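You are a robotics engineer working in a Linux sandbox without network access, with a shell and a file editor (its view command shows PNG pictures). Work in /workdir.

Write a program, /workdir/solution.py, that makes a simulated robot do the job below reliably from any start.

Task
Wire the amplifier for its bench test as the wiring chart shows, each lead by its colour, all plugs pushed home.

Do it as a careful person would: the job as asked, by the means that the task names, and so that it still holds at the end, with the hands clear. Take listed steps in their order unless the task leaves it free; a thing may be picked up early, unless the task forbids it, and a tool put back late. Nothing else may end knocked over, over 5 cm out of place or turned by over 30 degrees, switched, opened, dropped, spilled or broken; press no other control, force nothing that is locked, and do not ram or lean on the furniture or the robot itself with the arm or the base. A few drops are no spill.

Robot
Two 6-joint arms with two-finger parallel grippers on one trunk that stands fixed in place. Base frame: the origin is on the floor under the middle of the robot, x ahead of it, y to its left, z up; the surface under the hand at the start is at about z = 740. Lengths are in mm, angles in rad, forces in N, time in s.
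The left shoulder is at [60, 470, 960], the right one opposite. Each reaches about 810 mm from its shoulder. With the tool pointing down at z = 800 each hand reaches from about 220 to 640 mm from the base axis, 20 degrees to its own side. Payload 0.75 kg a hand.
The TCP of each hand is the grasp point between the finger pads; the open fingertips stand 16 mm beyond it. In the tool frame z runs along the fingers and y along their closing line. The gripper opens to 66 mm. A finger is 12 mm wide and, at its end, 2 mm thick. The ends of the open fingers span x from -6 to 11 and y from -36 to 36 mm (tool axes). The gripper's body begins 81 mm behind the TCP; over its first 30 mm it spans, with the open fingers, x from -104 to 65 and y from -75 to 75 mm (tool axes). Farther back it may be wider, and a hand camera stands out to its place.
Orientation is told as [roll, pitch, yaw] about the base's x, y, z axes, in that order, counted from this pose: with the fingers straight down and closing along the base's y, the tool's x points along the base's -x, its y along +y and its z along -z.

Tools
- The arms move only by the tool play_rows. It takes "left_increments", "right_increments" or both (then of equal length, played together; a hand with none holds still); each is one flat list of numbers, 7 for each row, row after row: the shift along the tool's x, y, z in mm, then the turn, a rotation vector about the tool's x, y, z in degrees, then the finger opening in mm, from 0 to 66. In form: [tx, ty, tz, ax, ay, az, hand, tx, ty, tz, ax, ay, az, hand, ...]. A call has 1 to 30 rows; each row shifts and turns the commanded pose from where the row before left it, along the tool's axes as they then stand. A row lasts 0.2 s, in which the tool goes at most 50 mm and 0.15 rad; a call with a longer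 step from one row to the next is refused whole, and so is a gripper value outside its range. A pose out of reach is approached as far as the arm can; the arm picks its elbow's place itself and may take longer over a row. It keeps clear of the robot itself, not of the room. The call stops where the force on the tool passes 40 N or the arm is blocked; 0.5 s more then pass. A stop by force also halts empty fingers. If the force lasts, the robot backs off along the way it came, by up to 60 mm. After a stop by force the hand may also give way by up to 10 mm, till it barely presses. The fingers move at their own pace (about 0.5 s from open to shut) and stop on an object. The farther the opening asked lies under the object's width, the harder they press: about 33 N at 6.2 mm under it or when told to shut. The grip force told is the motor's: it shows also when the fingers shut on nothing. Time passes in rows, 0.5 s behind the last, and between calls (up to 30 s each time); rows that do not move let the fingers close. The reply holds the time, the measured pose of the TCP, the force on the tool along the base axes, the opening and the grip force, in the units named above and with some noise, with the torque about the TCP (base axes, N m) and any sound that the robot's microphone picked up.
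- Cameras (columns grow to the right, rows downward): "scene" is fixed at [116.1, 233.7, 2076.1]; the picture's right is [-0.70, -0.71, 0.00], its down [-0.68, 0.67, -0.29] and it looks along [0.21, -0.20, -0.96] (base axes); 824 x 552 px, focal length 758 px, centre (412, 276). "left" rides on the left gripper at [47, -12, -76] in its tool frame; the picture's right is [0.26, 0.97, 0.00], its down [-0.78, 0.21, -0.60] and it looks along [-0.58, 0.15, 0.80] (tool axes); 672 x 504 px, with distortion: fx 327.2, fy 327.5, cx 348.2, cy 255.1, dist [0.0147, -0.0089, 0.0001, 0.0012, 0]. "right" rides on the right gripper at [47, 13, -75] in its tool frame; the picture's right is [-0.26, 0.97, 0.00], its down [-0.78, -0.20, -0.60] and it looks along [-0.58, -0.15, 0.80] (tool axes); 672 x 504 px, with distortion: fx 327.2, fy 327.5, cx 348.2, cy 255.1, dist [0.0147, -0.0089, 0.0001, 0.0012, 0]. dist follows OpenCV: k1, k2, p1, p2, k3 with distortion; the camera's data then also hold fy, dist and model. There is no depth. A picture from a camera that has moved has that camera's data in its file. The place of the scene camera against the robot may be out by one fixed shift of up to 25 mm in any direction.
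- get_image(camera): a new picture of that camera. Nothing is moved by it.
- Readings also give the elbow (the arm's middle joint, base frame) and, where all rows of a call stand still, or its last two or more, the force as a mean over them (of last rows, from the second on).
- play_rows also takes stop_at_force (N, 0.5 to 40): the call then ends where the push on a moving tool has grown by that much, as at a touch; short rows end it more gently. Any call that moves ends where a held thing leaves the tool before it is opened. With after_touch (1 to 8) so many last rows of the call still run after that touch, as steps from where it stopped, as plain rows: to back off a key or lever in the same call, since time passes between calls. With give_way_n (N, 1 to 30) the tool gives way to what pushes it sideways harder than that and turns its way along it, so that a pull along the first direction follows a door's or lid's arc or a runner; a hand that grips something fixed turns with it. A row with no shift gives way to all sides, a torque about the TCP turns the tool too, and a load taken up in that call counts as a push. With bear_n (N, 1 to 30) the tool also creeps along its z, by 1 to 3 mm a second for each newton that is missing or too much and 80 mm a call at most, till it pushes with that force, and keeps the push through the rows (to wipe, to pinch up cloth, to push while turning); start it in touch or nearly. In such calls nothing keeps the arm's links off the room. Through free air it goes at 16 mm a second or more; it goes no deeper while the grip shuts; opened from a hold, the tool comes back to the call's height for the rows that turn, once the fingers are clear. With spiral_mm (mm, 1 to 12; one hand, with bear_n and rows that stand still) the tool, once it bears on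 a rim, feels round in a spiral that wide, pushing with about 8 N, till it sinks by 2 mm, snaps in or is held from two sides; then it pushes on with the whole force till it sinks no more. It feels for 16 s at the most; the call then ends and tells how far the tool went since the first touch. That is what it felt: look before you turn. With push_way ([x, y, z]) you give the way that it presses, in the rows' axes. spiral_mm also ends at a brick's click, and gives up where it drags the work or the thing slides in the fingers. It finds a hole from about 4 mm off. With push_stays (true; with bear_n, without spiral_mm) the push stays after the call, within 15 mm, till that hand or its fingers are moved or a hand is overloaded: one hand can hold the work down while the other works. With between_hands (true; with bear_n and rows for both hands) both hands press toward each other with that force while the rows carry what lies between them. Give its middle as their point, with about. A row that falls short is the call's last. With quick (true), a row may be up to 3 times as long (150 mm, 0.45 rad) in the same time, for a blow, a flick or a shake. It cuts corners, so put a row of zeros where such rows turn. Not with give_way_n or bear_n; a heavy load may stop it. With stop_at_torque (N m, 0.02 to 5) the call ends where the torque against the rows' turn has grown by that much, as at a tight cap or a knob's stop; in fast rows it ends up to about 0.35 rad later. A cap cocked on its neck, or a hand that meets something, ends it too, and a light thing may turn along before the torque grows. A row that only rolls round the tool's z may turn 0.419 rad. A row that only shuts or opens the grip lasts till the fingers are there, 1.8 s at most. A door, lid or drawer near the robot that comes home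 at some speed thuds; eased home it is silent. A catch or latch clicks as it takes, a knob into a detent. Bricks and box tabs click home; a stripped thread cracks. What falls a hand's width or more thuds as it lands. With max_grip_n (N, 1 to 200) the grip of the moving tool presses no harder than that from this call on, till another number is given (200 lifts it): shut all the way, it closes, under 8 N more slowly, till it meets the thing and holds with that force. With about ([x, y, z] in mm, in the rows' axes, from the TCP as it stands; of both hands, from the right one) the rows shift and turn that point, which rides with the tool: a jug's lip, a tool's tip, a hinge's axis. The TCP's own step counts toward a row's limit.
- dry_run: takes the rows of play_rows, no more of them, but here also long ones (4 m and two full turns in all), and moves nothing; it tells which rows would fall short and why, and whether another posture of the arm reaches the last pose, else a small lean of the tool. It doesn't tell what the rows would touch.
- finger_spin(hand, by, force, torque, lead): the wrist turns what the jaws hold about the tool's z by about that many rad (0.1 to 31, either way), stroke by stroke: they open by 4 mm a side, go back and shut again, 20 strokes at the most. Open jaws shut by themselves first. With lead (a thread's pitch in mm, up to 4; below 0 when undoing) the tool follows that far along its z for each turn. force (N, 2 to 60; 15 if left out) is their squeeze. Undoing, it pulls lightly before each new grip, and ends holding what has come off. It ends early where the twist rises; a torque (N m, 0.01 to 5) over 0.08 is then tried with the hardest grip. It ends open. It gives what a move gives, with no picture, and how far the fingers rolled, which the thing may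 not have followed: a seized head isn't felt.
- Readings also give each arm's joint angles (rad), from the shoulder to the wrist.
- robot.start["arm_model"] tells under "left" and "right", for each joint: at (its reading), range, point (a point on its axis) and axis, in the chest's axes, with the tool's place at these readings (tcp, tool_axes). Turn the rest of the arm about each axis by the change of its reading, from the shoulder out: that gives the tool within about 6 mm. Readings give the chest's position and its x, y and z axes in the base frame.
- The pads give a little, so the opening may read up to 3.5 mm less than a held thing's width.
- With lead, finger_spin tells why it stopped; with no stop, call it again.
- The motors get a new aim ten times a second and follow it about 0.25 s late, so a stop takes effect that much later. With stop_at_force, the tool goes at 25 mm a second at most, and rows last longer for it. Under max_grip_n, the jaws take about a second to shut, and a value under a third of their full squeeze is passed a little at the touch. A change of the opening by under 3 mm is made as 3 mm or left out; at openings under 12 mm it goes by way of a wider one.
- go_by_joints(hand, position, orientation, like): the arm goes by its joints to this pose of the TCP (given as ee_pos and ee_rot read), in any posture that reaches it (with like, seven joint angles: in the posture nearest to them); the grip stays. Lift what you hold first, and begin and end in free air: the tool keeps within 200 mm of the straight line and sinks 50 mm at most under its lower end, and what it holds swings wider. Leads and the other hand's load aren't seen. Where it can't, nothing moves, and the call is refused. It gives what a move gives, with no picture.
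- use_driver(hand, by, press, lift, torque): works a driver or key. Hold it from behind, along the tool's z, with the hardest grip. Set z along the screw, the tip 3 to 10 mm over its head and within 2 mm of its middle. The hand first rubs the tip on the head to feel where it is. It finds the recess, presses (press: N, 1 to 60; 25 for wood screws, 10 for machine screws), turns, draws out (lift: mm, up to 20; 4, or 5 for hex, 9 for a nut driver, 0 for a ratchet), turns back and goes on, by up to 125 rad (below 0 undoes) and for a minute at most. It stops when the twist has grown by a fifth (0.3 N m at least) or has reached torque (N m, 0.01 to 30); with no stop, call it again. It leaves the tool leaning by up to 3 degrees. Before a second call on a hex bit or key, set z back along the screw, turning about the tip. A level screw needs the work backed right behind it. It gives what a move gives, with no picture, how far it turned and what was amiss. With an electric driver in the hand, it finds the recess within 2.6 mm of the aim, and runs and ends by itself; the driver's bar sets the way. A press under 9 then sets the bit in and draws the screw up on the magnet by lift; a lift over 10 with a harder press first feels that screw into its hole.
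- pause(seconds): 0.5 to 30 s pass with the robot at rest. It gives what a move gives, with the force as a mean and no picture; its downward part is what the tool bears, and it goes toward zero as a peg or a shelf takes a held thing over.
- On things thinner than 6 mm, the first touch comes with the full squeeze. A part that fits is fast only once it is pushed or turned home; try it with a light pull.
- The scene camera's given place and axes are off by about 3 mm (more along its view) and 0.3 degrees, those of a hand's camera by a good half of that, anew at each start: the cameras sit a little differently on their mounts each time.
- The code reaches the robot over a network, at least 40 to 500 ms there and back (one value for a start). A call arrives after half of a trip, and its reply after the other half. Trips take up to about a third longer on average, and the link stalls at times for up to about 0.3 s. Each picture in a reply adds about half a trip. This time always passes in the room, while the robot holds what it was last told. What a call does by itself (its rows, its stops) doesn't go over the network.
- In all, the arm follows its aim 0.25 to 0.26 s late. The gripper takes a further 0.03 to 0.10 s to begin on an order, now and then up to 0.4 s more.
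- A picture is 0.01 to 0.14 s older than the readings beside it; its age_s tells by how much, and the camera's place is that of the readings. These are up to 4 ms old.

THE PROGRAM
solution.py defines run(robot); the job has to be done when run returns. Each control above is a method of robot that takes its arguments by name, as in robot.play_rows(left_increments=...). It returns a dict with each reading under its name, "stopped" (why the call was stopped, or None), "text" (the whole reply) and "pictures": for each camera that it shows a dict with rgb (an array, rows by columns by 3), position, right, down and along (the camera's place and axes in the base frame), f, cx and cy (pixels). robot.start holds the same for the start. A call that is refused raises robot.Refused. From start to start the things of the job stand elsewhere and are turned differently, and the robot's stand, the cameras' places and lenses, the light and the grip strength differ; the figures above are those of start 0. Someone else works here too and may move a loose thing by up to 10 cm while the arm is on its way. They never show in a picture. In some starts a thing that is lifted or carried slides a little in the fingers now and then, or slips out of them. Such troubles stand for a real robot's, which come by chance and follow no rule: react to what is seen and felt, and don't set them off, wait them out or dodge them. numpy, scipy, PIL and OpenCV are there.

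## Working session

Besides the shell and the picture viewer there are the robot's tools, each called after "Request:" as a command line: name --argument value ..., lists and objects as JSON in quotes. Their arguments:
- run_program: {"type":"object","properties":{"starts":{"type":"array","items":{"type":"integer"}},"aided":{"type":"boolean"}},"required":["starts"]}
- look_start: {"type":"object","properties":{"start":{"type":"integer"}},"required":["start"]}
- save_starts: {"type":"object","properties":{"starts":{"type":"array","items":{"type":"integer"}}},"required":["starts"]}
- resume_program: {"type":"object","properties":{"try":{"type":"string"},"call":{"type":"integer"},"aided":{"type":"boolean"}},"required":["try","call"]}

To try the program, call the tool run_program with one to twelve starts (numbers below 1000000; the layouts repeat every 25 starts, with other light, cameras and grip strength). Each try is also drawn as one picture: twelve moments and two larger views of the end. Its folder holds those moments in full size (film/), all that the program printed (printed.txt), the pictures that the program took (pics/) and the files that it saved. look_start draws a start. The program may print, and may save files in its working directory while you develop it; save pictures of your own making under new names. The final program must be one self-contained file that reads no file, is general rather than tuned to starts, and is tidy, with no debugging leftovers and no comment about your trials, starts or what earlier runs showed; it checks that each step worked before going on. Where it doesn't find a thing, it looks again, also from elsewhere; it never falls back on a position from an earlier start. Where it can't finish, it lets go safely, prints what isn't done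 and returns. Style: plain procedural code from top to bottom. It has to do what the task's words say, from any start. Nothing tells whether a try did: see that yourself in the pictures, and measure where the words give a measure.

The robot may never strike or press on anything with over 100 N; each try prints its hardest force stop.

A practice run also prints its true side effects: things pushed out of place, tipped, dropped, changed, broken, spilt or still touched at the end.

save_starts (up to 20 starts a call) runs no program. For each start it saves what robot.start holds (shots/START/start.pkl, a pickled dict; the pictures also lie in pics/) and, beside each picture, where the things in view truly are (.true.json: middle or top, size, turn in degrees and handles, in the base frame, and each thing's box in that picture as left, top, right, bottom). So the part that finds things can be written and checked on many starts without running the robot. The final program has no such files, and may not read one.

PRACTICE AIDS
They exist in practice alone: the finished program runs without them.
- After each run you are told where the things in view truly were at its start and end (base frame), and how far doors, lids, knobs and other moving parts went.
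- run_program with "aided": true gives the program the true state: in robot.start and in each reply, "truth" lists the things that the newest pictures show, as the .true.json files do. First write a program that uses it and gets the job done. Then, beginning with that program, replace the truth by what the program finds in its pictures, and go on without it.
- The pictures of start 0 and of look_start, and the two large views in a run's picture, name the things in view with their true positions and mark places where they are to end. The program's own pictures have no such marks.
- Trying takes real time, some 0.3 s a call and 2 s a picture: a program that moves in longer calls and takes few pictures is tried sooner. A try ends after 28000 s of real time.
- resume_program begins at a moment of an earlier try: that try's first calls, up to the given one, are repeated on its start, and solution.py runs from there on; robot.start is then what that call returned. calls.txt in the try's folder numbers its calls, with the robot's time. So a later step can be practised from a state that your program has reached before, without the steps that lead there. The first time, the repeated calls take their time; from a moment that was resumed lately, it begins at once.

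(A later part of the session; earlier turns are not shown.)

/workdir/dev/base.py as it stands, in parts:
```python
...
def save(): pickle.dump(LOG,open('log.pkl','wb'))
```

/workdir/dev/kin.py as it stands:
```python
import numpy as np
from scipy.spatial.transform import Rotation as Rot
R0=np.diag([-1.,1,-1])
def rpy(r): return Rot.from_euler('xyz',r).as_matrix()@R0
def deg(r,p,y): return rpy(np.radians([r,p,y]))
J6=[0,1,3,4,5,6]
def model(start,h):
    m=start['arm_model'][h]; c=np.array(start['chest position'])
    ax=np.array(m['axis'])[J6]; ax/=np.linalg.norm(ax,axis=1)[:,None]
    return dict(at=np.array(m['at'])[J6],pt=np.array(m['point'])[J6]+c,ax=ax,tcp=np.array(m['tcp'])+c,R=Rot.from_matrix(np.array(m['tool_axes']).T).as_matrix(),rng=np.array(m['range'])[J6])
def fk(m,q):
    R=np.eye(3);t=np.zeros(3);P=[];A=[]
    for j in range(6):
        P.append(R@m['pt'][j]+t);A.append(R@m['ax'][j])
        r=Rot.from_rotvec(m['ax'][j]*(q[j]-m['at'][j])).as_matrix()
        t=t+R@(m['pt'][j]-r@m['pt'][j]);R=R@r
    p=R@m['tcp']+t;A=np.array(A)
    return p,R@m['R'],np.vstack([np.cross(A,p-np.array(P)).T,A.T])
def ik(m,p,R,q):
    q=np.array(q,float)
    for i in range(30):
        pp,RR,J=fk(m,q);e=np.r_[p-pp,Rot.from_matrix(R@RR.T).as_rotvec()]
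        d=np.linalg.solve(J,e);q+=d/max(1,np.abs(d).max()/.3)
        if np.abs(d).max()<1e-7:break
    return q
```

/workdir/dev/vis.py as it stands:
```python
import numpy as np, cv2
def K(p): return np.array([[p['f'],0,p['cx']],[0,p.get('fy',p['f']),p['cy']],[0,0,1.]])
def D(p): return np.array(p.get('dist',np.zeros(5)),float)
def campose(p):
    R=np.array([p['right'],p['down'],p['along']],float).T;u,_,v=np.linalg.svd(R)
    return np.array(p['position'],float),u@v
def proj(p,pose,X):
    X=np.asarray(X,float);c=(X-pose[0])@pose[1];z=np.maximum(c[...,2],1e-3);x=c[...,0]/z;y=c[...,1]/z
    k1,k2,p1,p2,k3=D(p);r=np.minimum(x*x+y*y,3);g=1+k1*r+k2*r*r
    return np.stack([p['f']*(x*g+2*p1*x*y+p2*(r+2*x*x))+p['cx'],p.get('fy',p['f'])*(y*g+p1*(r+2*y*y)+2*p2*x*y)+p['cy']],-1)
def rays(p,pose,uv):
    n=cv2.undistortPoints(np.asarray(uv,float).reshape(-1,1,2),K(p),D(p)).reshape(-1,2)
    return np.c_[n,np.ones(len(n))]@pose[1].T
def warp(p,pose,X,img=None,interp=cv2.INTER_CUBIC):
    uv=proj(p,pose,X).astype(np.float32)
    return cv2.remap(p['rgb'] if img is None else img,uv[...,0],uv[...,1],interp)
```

View /workdir/v/a.png

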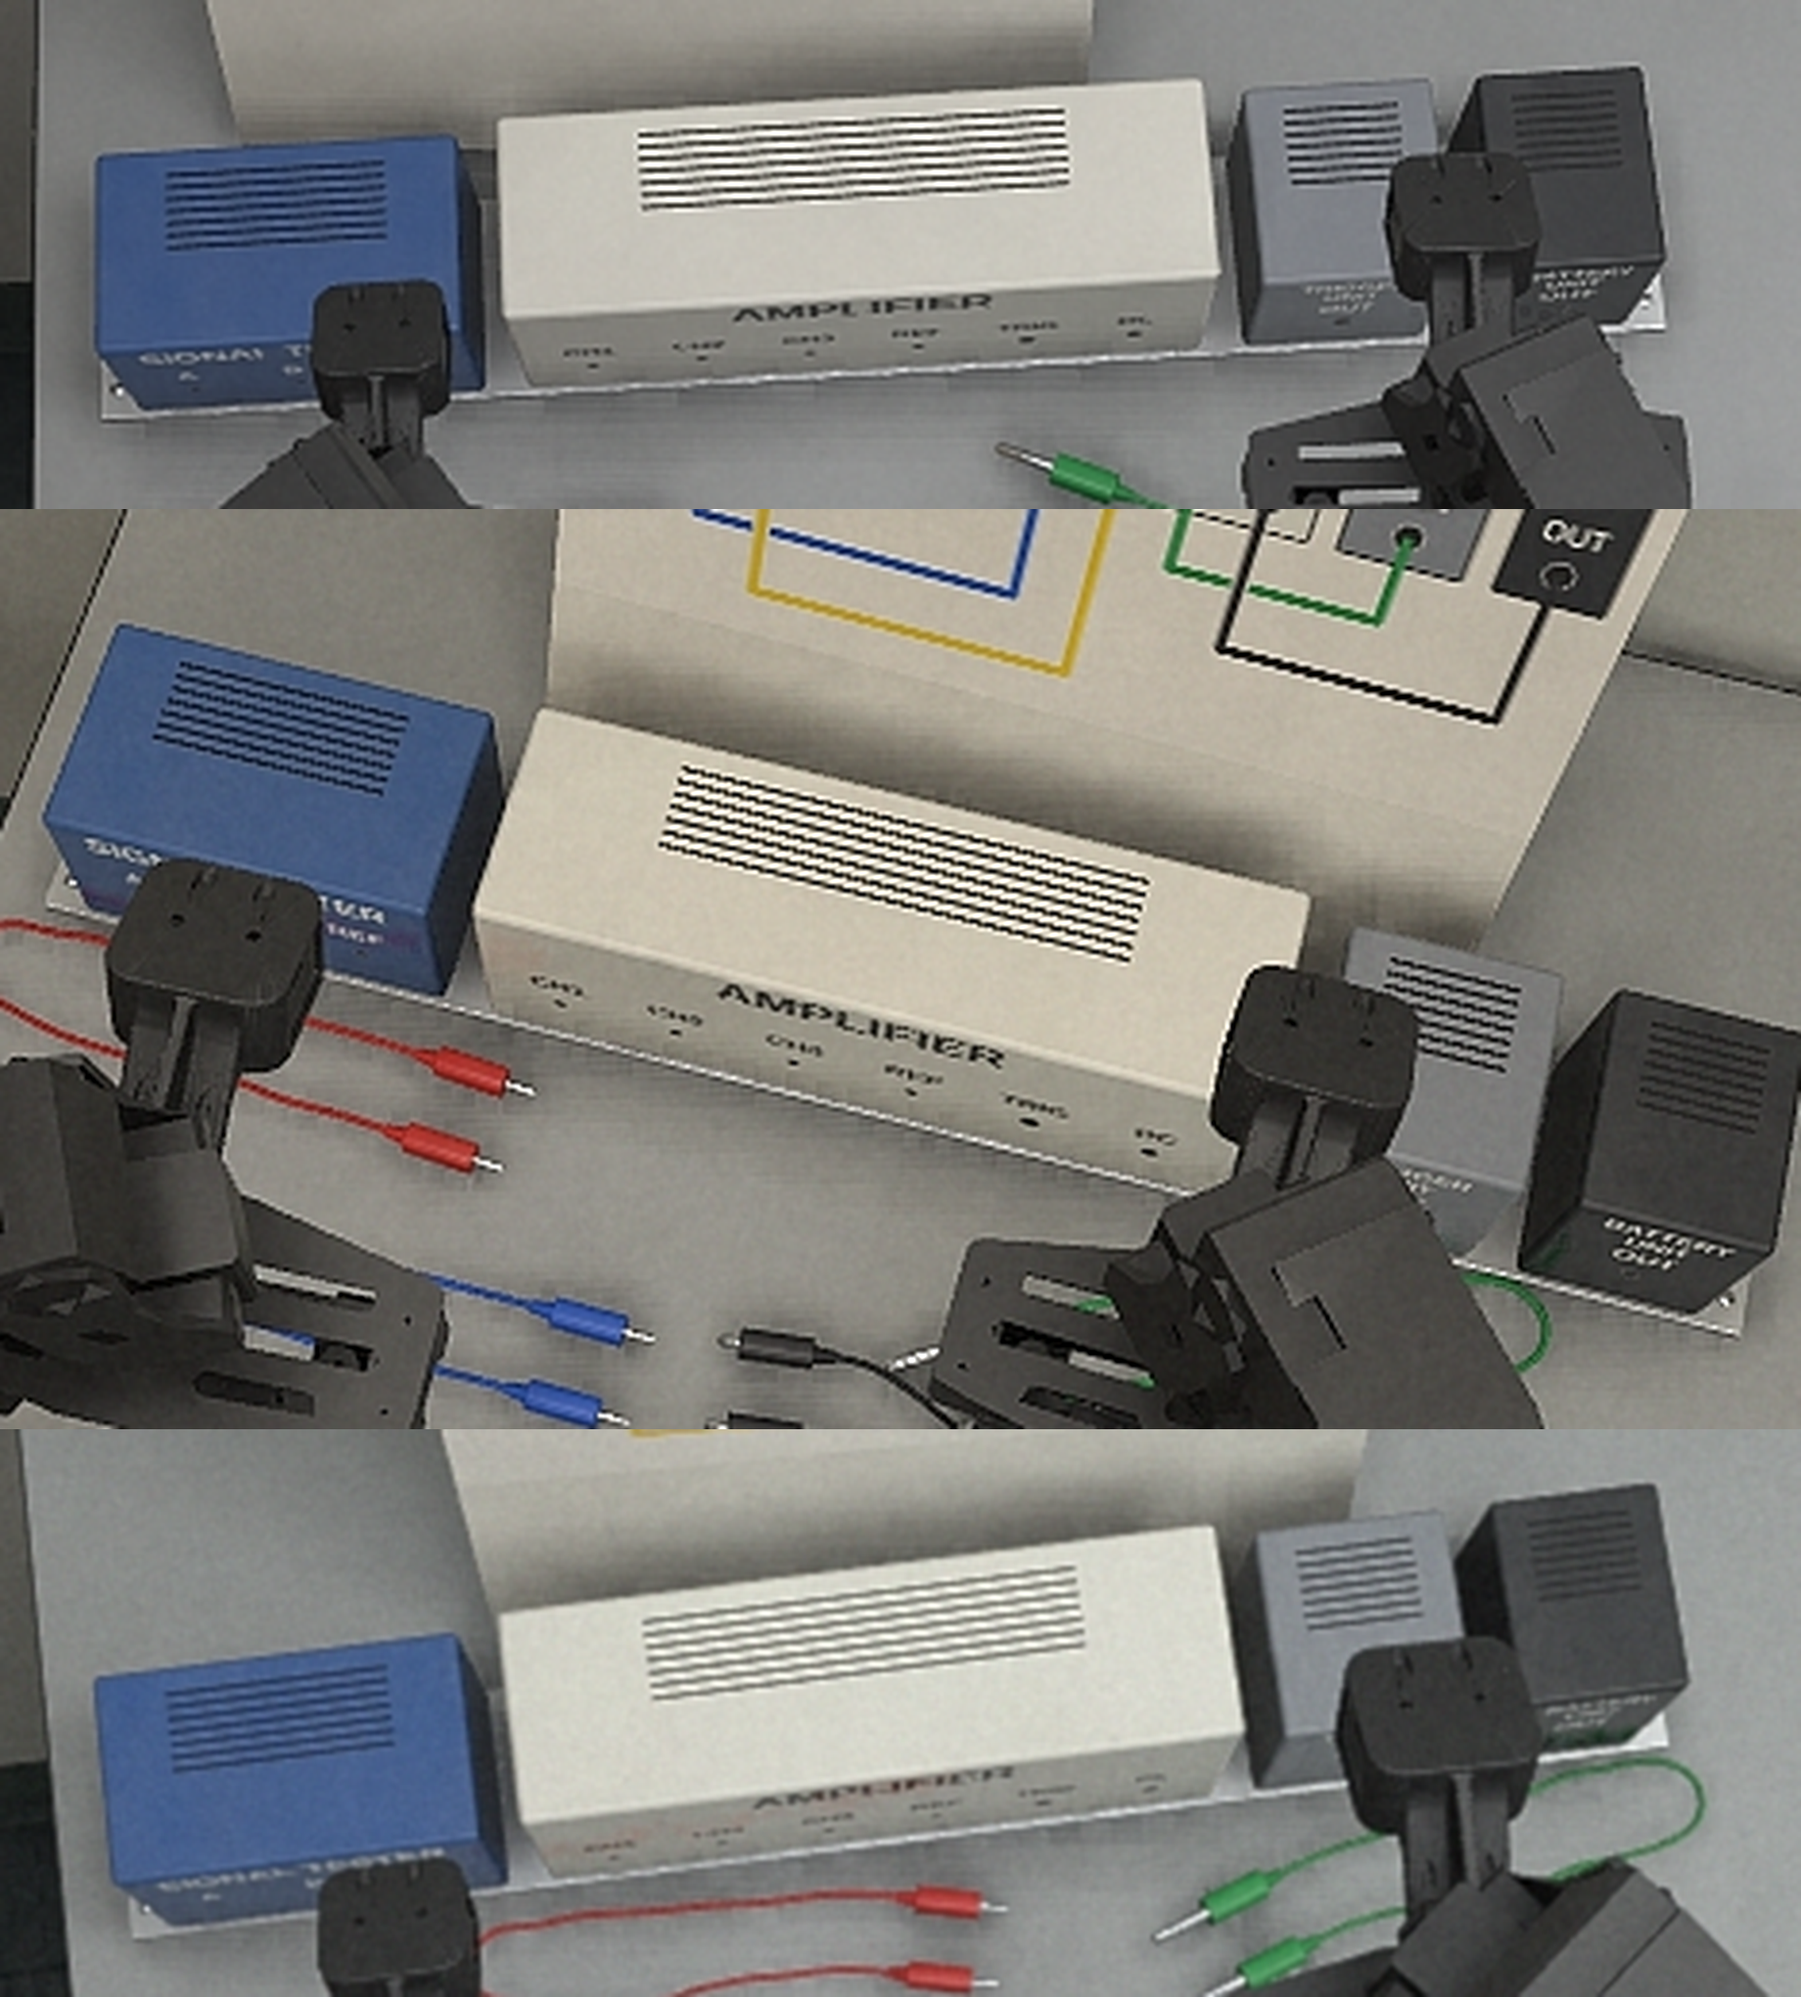

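```bash
cd /workdir; cat > dev/ba3.py <<'E'
import pickle,sys; sys.path.insert(0,'dev')
from kin import *; from vis import *
import scipy.sparse as sp, scipy.sparse.linalg as spl
np.set_printoptions(precision=2,suppress=True,linewidth=200)
E,ci,pi,uv,X0,mask=pickle.load(open('dev/tracks.pkl','rb'))
P=[e['r']['pictures'][e['cam']] for e in E];N=len(P)
C=np.array([campose(p)[0] for p in P]);RC=np.array([campose(p)[1] for p in P])
TCP=np.array([e['last'][e['cam']+'_ee_pos'] for e in E]);side=np.array([e['cam']=='right' for e in E])*1
yaw=np.radians(3);u=np.array([np.sin(yaw),-np.cos(yaw),0]);nn=np.array([np.cos(yaw),np.sin(yaw),0]);up=np.array([0,0,1.])
def poses(a):
    R=Rot.from_rotvec(a[:,3:]/100).as_matrix();return TCP+a[:,:3]+np.einsum('nij,nj->ni',R,C-TCP),R@RC
def solve(ci,pi,uv,Y0,a,o,its):
    nu=cv2.undistortPoints(uv.reshape(-1,1,2),K(P[0]),D(P[0])).reshape(-1,2);M=len(Y0);Y=Y0.copy();n=len(ci)
    def res(a,Y):
        X=o+Y[:,:1]*u+Y[:,1:]*up
        c,R=poses(a);q=np.einsum('ni,nij->nj',X[pi]-c[ci],R[ci]);return ((q[:,:2]/q[:,2:]-nu)*327)
    # GP prior: errors smooth in tcp position, per arm
    d2=((TCP[:,None]-TCP[None])**2).sum(2)/300**2+((RC[:,None]-RC[None])**2).sum((2,3))/1.5
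    Kk=(side[:,None]==side[None])*np.exp(-d2/2)+np.eye(N)*.01
    Q=sp.block_diag([np.kron(np.linalg.inv(Kk),np.diag([1/5**2]*3+[1/5**2]*3)),sp.eye(2*M)/100**2])
    for it in range(its):
        r=res(a,Y);w=1/(1+(r**2).sum(1)/max(.6,15*.75**it)**2)/.3
        rows=[];cols=[];val=[]
        for k in range(8):
            da=np.zeros(6);dx=np.zeros(2)
            if k<6: da[k]=1e-4
            else: dx[k-6]=1e-4
            d=(res(a+da,Y+dx)-r)/1e-4*w[:,None]
            for b in range(2): rows.append(np.arange(n)*2+b);cols.append(ci*6+k if k<6 else N*6+pi*2+k-6);val.append(d[:,b])
        J=sp.csr_matrix((np.concatenate(val),(np.concatenate(rows),np.concatenate(cols))),shape=(2*n,N*6+M*2))
        x=np.r_[a.ravel(),(Y-Y0).ravel()]
        d=spl.spsolve((J.T@J+Q).tocsc(),-J.T@(r*w[:,None]).ravel()-Q@x)
        a=a+d[:N*6].reshape(N,6);Y+=d[N*6:].reshape(M,2)
    print('med res',np.median(np.linalg.norm(res(a,Y),axis=1)),'meanpos',[(a[side==s,:3].mean(0)) for s in (0,1)])
    return a,Y
o=np.array([585,-176,740.])
Y0=np.c_[(X0-o)@u,X0[:,2]-740]
a,Y=solve(ci,pi,uv,Y0,np.zeros((N,6)),o,25)
for k in range(3):
    o=o-nn*(a[:,:3]@nn).mean();a[:,:3]-=nn*(a[:,:3]@nn).mean();a,Y=solve(ci,pi,uv,Y,a,o,20)
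print(o)
sc=4;uu,vv=np.meshgrid(np.arange(-400,380,1/sc),np.arange(100,-10,-1/sc));X=o+uu[...,None]*u+vv[...,None]*up
def rect(a):
    c,R=poses(a);W=[];Ms=[]
    for i,(p,e) in enumerate(zip(P,E)):
        ps=(c[i],R[i]);W.append(warp(p,ps,X));m=warp(p,ps,X,mask[e['cam']],cv2.INTER_NEAREST);dd=np.linalg.norm(X-ps[0],axis=2);m[dd>380]=0
        Ms.append((m*((ps[0]-X)@-nn/dd**2*150)**4).astype(np.float32))
    return W,Ms
for rep in range(3):
    W,Ms=rect(a)
    G=[]
    for w in W:
        g=cv2.cvtColor(w,cv2.COLOR_RGB2GRAY).astype(np.float32);g=np.log(cv2.GaussianBlur(g,(0,0),1.5)+10);G.append(g-cv2.GaussianBlur(g,(0,0),10))
    c,R=poses(a);ci=[];pi=[];uv=[];Y0=[];r=26;s=[24,10,6][rep]
    ok=[cv2.erode((m>0).astype(np.uint8),np.ones((2*r+9,2*r+9))) for m in Ms]
    for y in range(r+s+20,int(80*sc),16):
        for x in range(r+s,X.shape[1]-r-s,16):
            ids=[i for i in range(N) if ok[i][y,x]]
            if len(ids)<2: continue
            b=max(ids,key=lambda i:Ms[i][y,x]);t=G[b][y-r:y+r+1,x-r:x+r+1]
            gy,gx=np.gradient(t[8:-8,8:-8]);ev=np.linalg.eigvalsh(np.cov(gx.ravel(),gy.ravel()))
            if ev[0]<4e-4: continue
            obs=[]
            for i in ids:
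                m=cv2.matchTemplate(G[i][y-r-s:y+r+s+1,x-r-s:x+r+s+1],t,cv2.TM_CCOEFF_NORMED);_,v,_,(mx,my)=cv2.minMaxLoc(m)
                if v<.85 or min(mx,my)<1 or max(mx,my)>=2*s: continue
                f=lambda z:(z[0]-z[2])/2/(z[0]-2*z[1]+z[2])
                dx=mx-s+f(m[my,mx-1:mx+2]);dy=my-s+f(m[my-1:my+2,mx])
                obs.append((i,proj(P[i],(c[i],R[i]),X[y,x]+dx/sc*u-dy/sc*up)))
            if len(obs)>1:
                for i,q in obs: ci.append(i);pi.append(len(Y0));uv.append(q)
                Y0.append([uu[y,x],vv[y,x]])
    print(np.bincount(ci))
    a,Y=solve(np.array(ci),np.array(pi),np.array(uv),np.array(Y0),a,o,22)
for e,t,b in zip(E,TCP,a):
    if e['tag']=='rig':print(e['cam'],e['tag'],t,'dp',b[:3],'drot',np.degrees(b[3:]/100))
W,Ms=rect(a)
mos=sum(w*m[...,None]**2 for w,m in zip(W,Ms))/(sum(m**2 for m in Ms)[...,None]+1e-20)
mos=np.clip(mos,0,255).astype(np.uint8);cv2.imwrite('dev/mosaic.png',mos[...,::-1]);h=mos.shape[1]//2
cv2.imwrite('v/a.png',np.vstack([mos[:,:h],mos[:,h:]])[...,::-1])
pickle.dump((poses(a),o,u),open('dev/ba3.pkl','wb'))
E
time python3 dev/ba3.py
```

```text
med res 0.11210220334001844 meanpos [array([17.36,  7.28, -3.15]), array([ 33.88, -11.37,  -2.61])]
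med res 0.112144033162843 meanpos [array([-5.78,  6.69, -2.79]), array([11.07, -5.57, -0.38])]
med res 0.11220458877131693 meanpos [array([-8.05,  7.16, -1.9 ]), array([ 8.92, -3.18,  0.61])]
med res 0.11220573587606282 meanpos [array([-8.71,  7.46, -1.35]), array([ 8.29, -2.28,  1.07])]
[ 555.3  -177.56  740.  ]
[143 121 128 141 119 101  69 104 117 149 134 140 128 147 134 135 137 156 125 125 140 122 161 101 100  98 113  67  68  86 101 176 181 167 102 103 110 105  97 102 110 101 110 110 100 100]
med res 0.030513289164547115 meanpos [array([-9.15,  8.04, -0.89]), array([ 8.95, -1.33,  1.19])]
[177 139 159 174 140 118  75 125 152 178 161 166 152 179 160 162 162 193 149 149 168 143 166  99  99  97 115  74  68  91 118 213 193 174 103 107 108 106  93 100 110  98 112 114 100 101]
med res 0.029744870499690438 meanpos [array([-9.59,  8.22, -0.5 ]), array([ 9.56, -1.33,  1.38])]
[177 144 160 172 144 120  78 126 151 182 164 170 156 180 163 165 166 194 153 152 172 147 171 100 100  98 119  74  67  84 112 209 192 176 100 107 105 101  92 100 110  97 109 112  97  98]
med res 0.02967128476384387 meanpos [array([-9.49,  8.43, -0.44]), array([ 9.5 , -1.11,  1.44])]
left rig [378.4 199.2 895.9] dp [-17.82  -1.9   -0.94] drot [-2.29  2.74  6.88]
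left rig [442.1 169.5 858.8] dp [-10.01  12.47  -1.02] drot [-1.74  1.06  8.49]
left rig [440.5 130.7 835.5] dp [-9.91 11.17 -1.23] drot [-1.6   1.74  8.17]
left rig [467.4 127.8 815.2] dp [-10.89  10.59  -0.61] drot [-1.77  2.09  7.88]
left rig [471.2  81.1 815.1] dp [-8.66 10.91 -0.76] drot [-1.79  2.49  7.62]
left rig [441.3  45.  812.2] dp [-4.5  11.34 -0.42] drot [-1.56  2.46  7.72]
left rig [451.5  -0.  834.9] dp [-2.48 11.6  -0.87] drot [-1.72  2.9   7.21]
left rig [400.4   4.2 862.2] dp [-5.13  5.62 -0.18] drot [-1.56  3.27  6.62]
left rig [401.6 -39.8 870. ] dp [ 0.63  9.01 -1.15] drot [-1.45  3.18  6.91]
left rig [378.5 100.  868.2] dp [-8.96  2.68 -0.25] drot [-1.69  2.91  7.23]
right rig [ 381.2 -399.4  905.4] dp [13.64 -0.97  0.73] drot [ 0.93 -0.71  3.55]
right rig [ 433.7 -437.7  863.3] dp [16.19 -1.12  3.22] drot [-0.28 -1.38  2.64]
right rig [ 433.1 -437.5  861.5] dp [16.17 -1.55  3.31] drot [-0.32 -1.38  2.59]
right rig [ 461.1 -465.5  836.9] dp [17.57 -1.31  3.09] drot [-0.28 -1.49  2.3 ]
right rig [ 459.6 -386.4  838. ] dp [14.03 -0.05  2.68] drot [ 0.17 -0.81  2.9 ]
right rig [ 424.7 -320.9  854.2] dp [10.23 -1.83  1.47] drot [0.04 0.09 2.96]
right rig [ 448.9 -269.8  842.1] dp [ 7.69 -0.86  1.43] drot [0.27 0.1  3.23]
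right rig [ 422.1 -213.8  855.1] dp [ 4.6  -3.28  0.48] drot [0.05 0.33 3.22]
right rig [ 371.7 -216.6  897.2] dp [ 4.26 -3.76 -0.54] drot [0.42 0.42 3.5 ]
right rig [ 368.4 -138.2  889.7] dp [ 0.75 -5.43 -0.6 ] drot [-0.1   0.35  3.38]
right rig [ 366.  -342.6  904.2] dp [11.4  -1.2   2.03] drot [ 0.53 -1.24  3.06]
right rig [ 359.8 -295.9  908. ] dp [ 7.43 -3.91 -0.59] drot [0.45 0.55 3.45]
real	0m44.035s
user	0m43.357s
sys	0m2.437s
```

View /workdir/v/a.png

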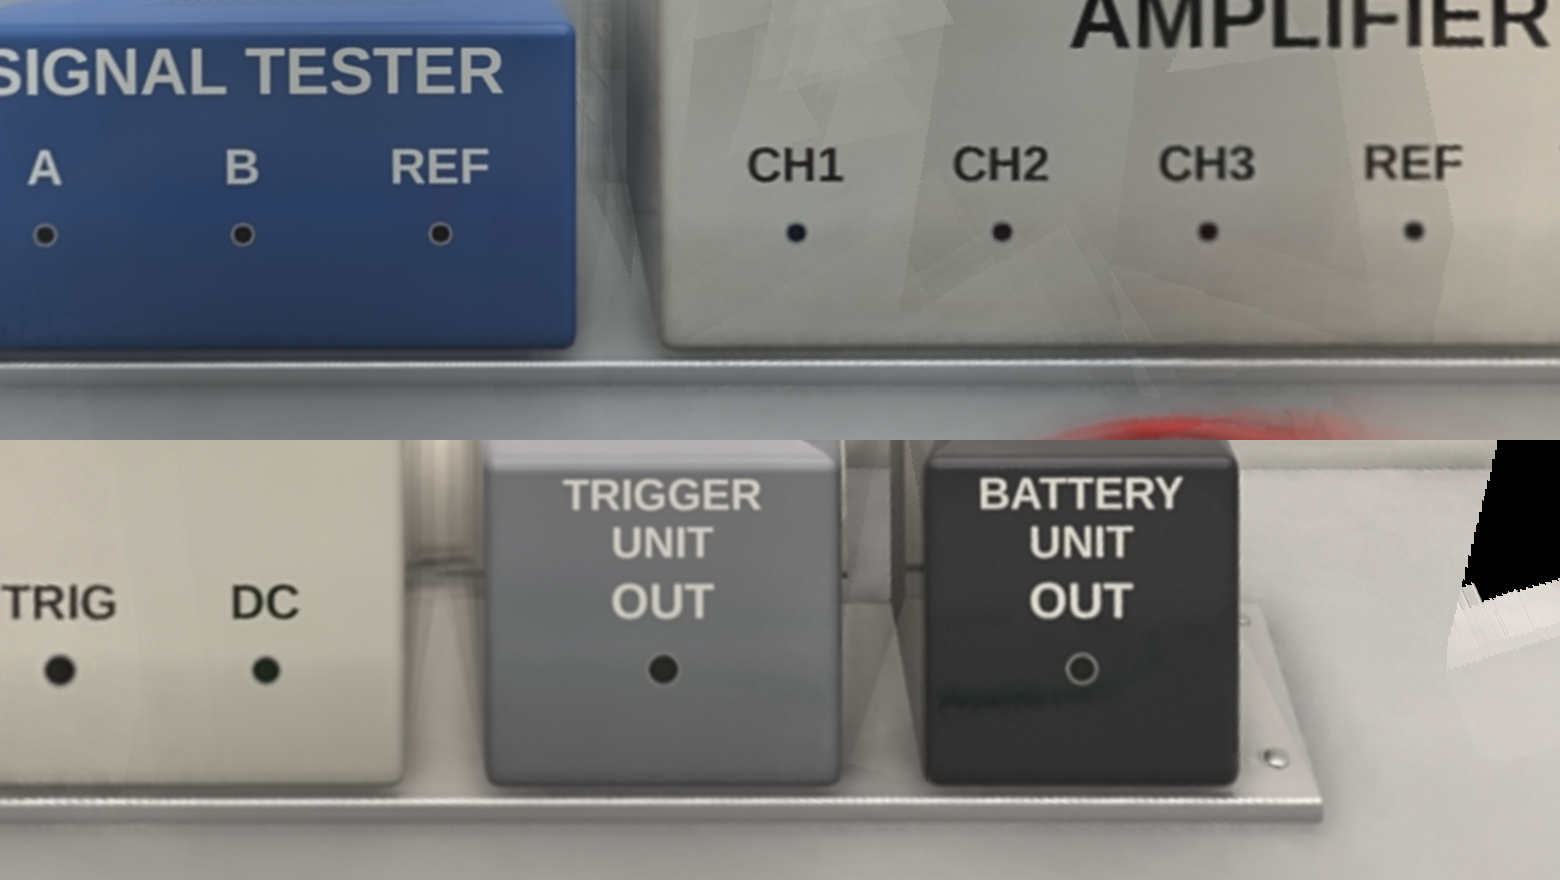

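```bash
cd /workdir; sed -i 's/^yaw=np.radians(3);/yaw=np.radians(float(sys.argv[1]));/; s/np.arange(-400,380,1\/sc),np.arange(100,-10,-1\/sc)/np.arange(-440,360,1\/sc),np.arange(125,-5,-1\/sc)/; s/range(r+s+20,int(80\*sc),16)/range(r+s+20,int(100*sc),16)/; s/^o=np.array(\[585/o=np.array([560/' dev/ba3.py; python3 dev/ba3.py 0.5 | tail -24; python3 - <<'E'
import pickle,sys; sys.path.insert(0,'dev')
from vis import *
E=pickle.load(open('dev/tracks.pkl','rb'))[0]
(c,R),o,u=pickle.load(open('dev/ba3.pkl','rb'))
out=[]
for i in (7,8,18,19):
    p=E[i]['r']['pictures'][E[i]['cam']];z=7
    xx,yy=np.meshgrid(np.arange(560,400,-1/4),np.arange(60,-290,-1/4),indexing='ij')
    w=warp(p,(c[i],R[i]),np.stack([xx,yy,xx*0+747+float(7)],-1))
    for x,y in [(519,-109),(483,-97),(465,-5),(427,-4),(494,-216),(456,-218)]: cv2.drawMarker(w,(int((60-y)*4),int((560-x)*4)),(255,255,255))
    out.append(cv2.resize(w,None,fx=.65,fy=.65,interpolation=cv2.INTER_AREA))
cv2.imwrite('v/b.png',np.vstack([np.hstack(out[:2]),np.hstack(out[2:])])[...,::-1])
E
```

```text
[210 170 193 207 153 123  88 193 270 222 178 185 168 199 179 180 180 222 164 163 187 157 204 126 125 124 143  82  71 121 168 342 256 206 106 116 112 107  98 107 117 102 116 120 103 106]
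med res 0.02994522240673097 meanpos [array([-0.8 ,  6.5 ,  0.02]), array([ 1.09, -2.95,  0.11])]
left rig [378.4 199.2 895.9] dp [-5.6  -0.54  0.19] drot [-1.93  2.7   4.49]
left rig [442.1 169.5 858.8] dp [ 1.73 10.93 -0.24] drot [-1.44  0.99  6.1 ]
left rig [440.5 130.7 835.5] dp [ 0.38  9.58 -0.64] drot [-1.27  1.73  5.83]
left rig [467.4 127.8 815.2] dp [-0.67  8.07 -0.06] drot [-1.45  2.09  5.51]
left rig [471.2  81.1 815.1] dp [-0.29  8.08 -0.4 ] drot [-1.45  2.53  5.24]
left rig [441.3  45.  812.2] dp [ 2.35  9.48 -0.2 ] drot [-1.23  2.51  5.39]
left rig [451.5  -0.  834.9] dp [ 2.5   9.46 -0.88] drot [-1.42  2.94  4.7 ]
left rig [400.4   4.2 862.2] dp [-0.14  5.67  0.02] drot [-1.25  3.36  4.14]
left rig [401.6 -39.8 870. ] dp [ 3.86  8.58 -1.01] drot [-1.12  3.32  4.47]
left rig [378.5 100.  868.2] dp [-0.24  3.67  0.57] drot [-1.35  3.02  4.83]
right rig [ 381.2 -399.4  905.4] dp [ 1.67 -1.01 -1.29] drot [ 1.19 -0.68  1.15]
right rig [ 433.7 -437.7  863.3] dp [ 2.75 -3.03  1.61] drot [-0.06 -1.1   0.21]
right rig [ 433.1 -437.5  861.5] dp [ 2.78 -3.39  1.75] drot [-0.11 -1.07  0.15]
right rig [ 461.1 -465.5  836.9] dp [ 2.81 -4.2   1.51] drot [-0.09 -1.07 -0.12]
right rig [ 459.6 -386.4  838. ] dp [ 2.39 -3.14  1.12] drot [ 0.4  -0.63  0.51]
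right rig [ 424.7 -320.9  854.2] dp [ 1.12 -3.67  0.06] drot [0.33 0.14 0.62]
right rig [ 448.9 -269.8  842.1] dp [ 0.71 -3.46  0.21] drot [0.53 0.13 0.8 ]
right rig [ 422.1 -213.8  855.1] dp [-0.04 -4.68 -0.53] drot [0.3  0.35 0.79]
right rig [ 371.7 -216.6  897.2] dp [-0.52 -3.43 -1.51] drot [0.72 0.44 1.12]
right rig [ 368.4 -138.2  889.7] dp [-0.73 -4.65 -0.93] drot [0.16 0.45 0.95]
right rig [ 366.  -342.6  904.2] dp [ 2.11 -0.65  0.87] drot [ 0.78 -1.05  0.67]
right rig [ 359.8 -295.9  908. ] dp [-0.58 -3.19 -2.11] drot [0.75 0.54 1.07]
```

View /workdir/v/b.png

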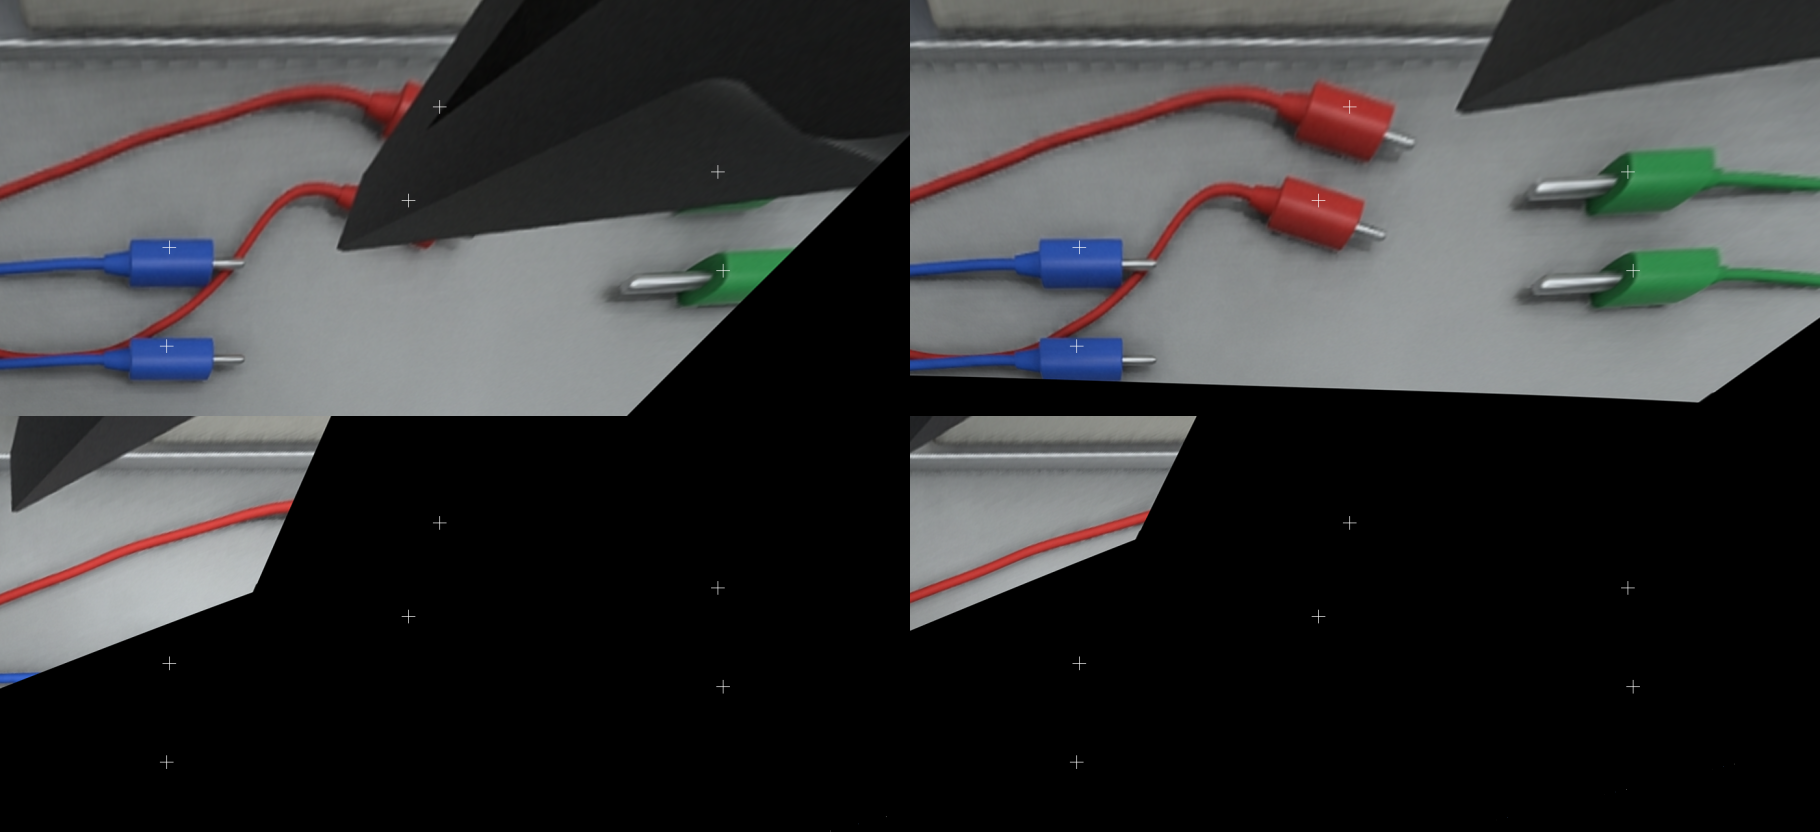

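```bash
cd /workdir; cat > dev/a3.py <<'E'
import pickle,sys; sys.path.insert(0,'dev')
from kin import *; from vis import *
from scipy.optimize import least_squares
np.set_printoptions(precision=2,suppress=True,linewidth=200)
E=pickle.load(open('dev/tracks.pkl','rb'))[0]
(c,R),o,u=pickle.load(open('dev/ba3.pkl','rb'))
st=pickle.load(open('runs/005_start1/log.pkl','rb'))[0]['r'];ms={h:model(st,h) for h in('left','right')}
Dt=[]
for e in E:
    h=e['cam'];r=e['last'];q=np.array(r[h+'_joint angles'])[J6];p,Rt,J=fk(ms[h],q);cp,cR=campose(e['r']['pictures'][h])
    J[:3]+=np.cross(J[3:].T,cp-p).T
    Dt.append((h=='right',J,cp,cR,Rt,q,p))
def run(mode):
  def res(x):
    out=[];G=Rot.from_rotvec(x[3:6]/57.3).as_matrix()
    for (s,J,cp,cR,Rt,q,p),ct,Rc in zip(Dt,c,R):
        a=x[7+s*15:22+s*15];dq=a[:6]/57.3
        dq=dq+np.r_[0,a[12]*J[2,1]/500,a[13]*J[2,2]/300,0,a[14]*J[2,4]/100,0]/57.3
        d=J@dq+np.r_[Rt@a[6:9],Rt@a[9:12]/57.3]
        cw=o+x[:3]+G@(ct-o)*(1+x[6]/100)
        out.append(np.r_[(cw-cp-d[:3])/.5,(Rot.from_matrix(G@Rc@cR.T).as_rotvec()-d[3:])*57.3/.15])
    pr=np.r_[[30]*3,.3,.3,5,5,np.tile(mode,2)]
    return np.r_[np.ravel(out),x/pr]
  f=least_squares(res,np.zeros(37));x=f.x;print(x[:7],'\n',x[7:22],'\n',x[22:]);r=f.fun[:-37].reshape(-1,6);print('rms',(r.std(0)*([.5]*3+[.15]*3)))
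run([2]*6+[2]*3+[.2]*3+[1]*3)
run([2]*6+[10]*3+[4]*3+[1]*3)
run([.01]*6+[10]*3+[4]*3+[.01]*3)
E
python3 dev/a3.py
```

```text
[ 1.52  3.07  1.77 -0.    0.07 -0.22  0.62] 
 [-1.61 -0.44 -0.54  4.06  1.79  0.41  0.67  0.03 -1.6   0.06 -0.19 -0.01  0.15 -0.44 -0.26] 
 [-0.3  -1.09  0.58  1.73 -0.49 -2.1  -2.07 -0.28  0.96 -0.03 -0.07 -0.03 -0.47  0.15  0.18]
rms [0.23 0.3  0.23 0.03 0.06 0.08]
[ 1.65  3.57  1.66  0.01  0.03 -0.17  0.62] 
 [-1.65 -0.36 -0.48  4.11  1.82 -0.02  0.4  -0.56 -2.    0.14 -0.35 -0.44  0.2  -0.46 -0.25] 
 [-0.26 -1.04  0.55  1.75 -0.5  -0.31 -1.8  -1.67  1.21 -0.04 -0.12 -1.83 -0.41  0.12  0.16]
rms [0.23 0.3  0.23 0.03 0.06 0.08]
[-1.43 -1.33 -6.6  -0.18  0.29 -0.3   0.48] 
 [-0.02 -0.01 -0.    0.02  0.02  0.   -0.29  2.57  2.9  -0.44  2.65 -5.02  0.    0.   -0.  ] 
 [-0.   -0.01  0.    0.02 -0.02 -0.    3.63 -4.74  3.25 -0.52  0.06 -0.27  0.   -0.    0.  ]
rms [0.89 1.02 0.66 0.5  0.48 0.46]
```

```bash
cd /workdir; python3 - <<'E'
import pickle,sys; sys.path.insert(0,'dev')
from vis import *
m=cv2.imread('dev/mosaic.png');g=cv2.cvtColor(m,cv2.COLOR_BGR2GRAY).astype(np.float32)
bg=cv2.medianBlur(g.astype(np.uint8),91).astype(np.float32)
d=np.abs(g-bg)/np.maximum(bg,g)
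n,l,s,c=cv2.connectedComponentsWithStats((d>.3).astype(np.uint8))
o=[]
for i in range(1,n):
    if 100<s[i,4]<4000 and 12<s[i,3]<70 and s[i,2]<200:
        x,y,w,h,_=s[i];o.append((round(125-c[i,1]/4),-440+c[i,0]/4,125-c[i,1]/4,w/4,h/4))
print([tuple(np.round(a[1:],2).tolist()) for a in o if a[0]<50 and a[0]>35])
for x in (100,500,1200,2200,2600):
    col=g[:,x];dd=np.abs(np.diff(col));print(-440+x/4,[125-(i+.5)/4 for i in range(1,len(dd)-1) if dd[i]>2 and dd[i]>=dd[i-1] and dd[i]>dd[i+1]])
row=g[400];dd=np.abs(np.diff(row));print([-440+(i+.5)/4 for i in range(1,len(dd)-1) if dd[i]>3 and dd[i]>=dd[i-1] and dd[i]>dd[i+1]])
E=pickle.load(open('dev/tracks.pkl','rb'))[0]
(c,R),o,u=pickle.load(open('dev/ba3.pkl','rb'));print(o,u)
# triangulate table level from the cord by plane sweep
for a,b in[(7,8),(6,8),(17,19)]:
  ii=[i for i,e in enumerate(E) if e['tag']=='rig'];a=ii[a];b=ii[b];best=[]
  xx,yy=np.meshgrid(np.arange(530,440,-1/2),np.arange(-60,-130,-1/2) if a<10 else np.arange(-200,-330,-.5),indexing='ij')
  for z in np.arange(742,765,.5):
    w=[warp(E[i]['r']['pictures'][E[i]['cam']],(c[i],R[i]),np.stack([xx,yy,xx*0+z],-1)).astype(float) for i in(a,b)]
    s=[(np.ptp(k,axis=2)>45)*1. for k in w];best.append(((s[0]*s[1]).sum()/np.sqrt(s[0].sum()*s[1].sum()),z))
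  print(max(best))
from PIL import Image
im=Image.new('RGB',(2016,1512))
A=np.mean([np.array(Image.open(f'shots/{s}/pics/000_right.png')) for s in (1,)],0)
for k,f in enumerate(['073','075','077','063']):
    a=np.array(Image.open(f'runs/004_start0/pics/{f}_right.png'))/255.
    im.paste(Image.fromarray((np.clip(a*2.2,0,1)**.7*255).astype(np.uint8)).resize((1008,756),Image.LANCZOS),(1008*(k%2),756*(k//2)))
im.save('v/a.png')
E
```

```text
[(12.99, 41.58, 7.75, 7.75), (268.09, 41.1, 8.5, 8.5), (-331.87, 41.95, 6.0, 6.0), (-282.34, 41.88, 5.75, 5.75), (64.51, 41.43, 7.25, 7.0), (163.76, 41.27, 7.25, 6.75), (-193.12, 41.76, 5.0, 4.75), (-141.63, 41.74, 5.0, 5.0), (-90.06, 41.6, 5.25, 4.75), (-38.58, 41.58, 5.0, 4.75), (-381.44, 41.94, 3.5, 3.5), (-331.82, 41.87, 3.75, 3.5), (-282.26, 41.9, 3.75, 3.5)]
-415.0 [97.125, 92.875, 92.125, 91.125, 90.125, 89.625, 88.125, 86.125, 80.375, 78.875, 70.625, 68.125, 67.625, 66.625, 64.875, 64.375, 62.375, 61.375, 60.625, 45.875, 44.875, 44.375, 43.125, 42.375, 41.125, 40.625, 38.625, 38.125, 36.625, 35.375, 34.125, 30.375, 29.875, 29.375, 21.875, 21.375, 16.125, 9.875, 8.625, 3.625, 3.125]
-315.0 [110.125, 109.125, 105.875, 104.875, 102.375, 94.875, 92.125, 91.625, 88.625, 86.625, 85.625, 83.875, 81.875, 78.875, 77.125, 12.625, 11.125, 9.625, 8.375, 3.375]
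-140.0 [123.375, 122.625, 121.875, 121.125, 120.375, 119.625, 118.375, 117.375, 116.375, 114.375, 107.125, 105.875, 105.125, 59.875, 58.375, 57.375, 45.625, 43.625, 40.125, 35.125, 28.875, 13.875, 13.375, 11.875, 9.625, 8.375, 4.875, 3.375, 1.125]
110.0 [72.375, 69.375, 67.625, 65.875, 64.375, 62.125, 61.125, 9.125, 7.875, 2.625, 2.125]
210.0 [112.875, 98.125, 95.125, 94.375, 91.875, 91.125, 63.625, 60.375, 59.625, 57.625, 17.375, 14.875, 8.875, 7.625, 2.125]
[-425.375, -414.625, -248.375, -232.875, -230.125, -227.125, -226.625, -226.125, -225.375, -166.875, -158.375, -137.625, -115.875, -113.125, -110.125, -87.375, -31.875, 30.875, 97.375, 98.875, 118.625, 206.875, 208.375, 226.375, 227.875, 228.625, 229.125, 307.125, 322.625]
[ 552.0795944  -176.06912033  740.        ] [ 0.00872654 -0.99996192  0.        ]
(np.float64(0.5022681147214314), np.float64(751.5))
(np.float64(0.963713126049982), np.float64(749.5))
(np.float64(0.9414020013418454), np.float64(750.5))
```

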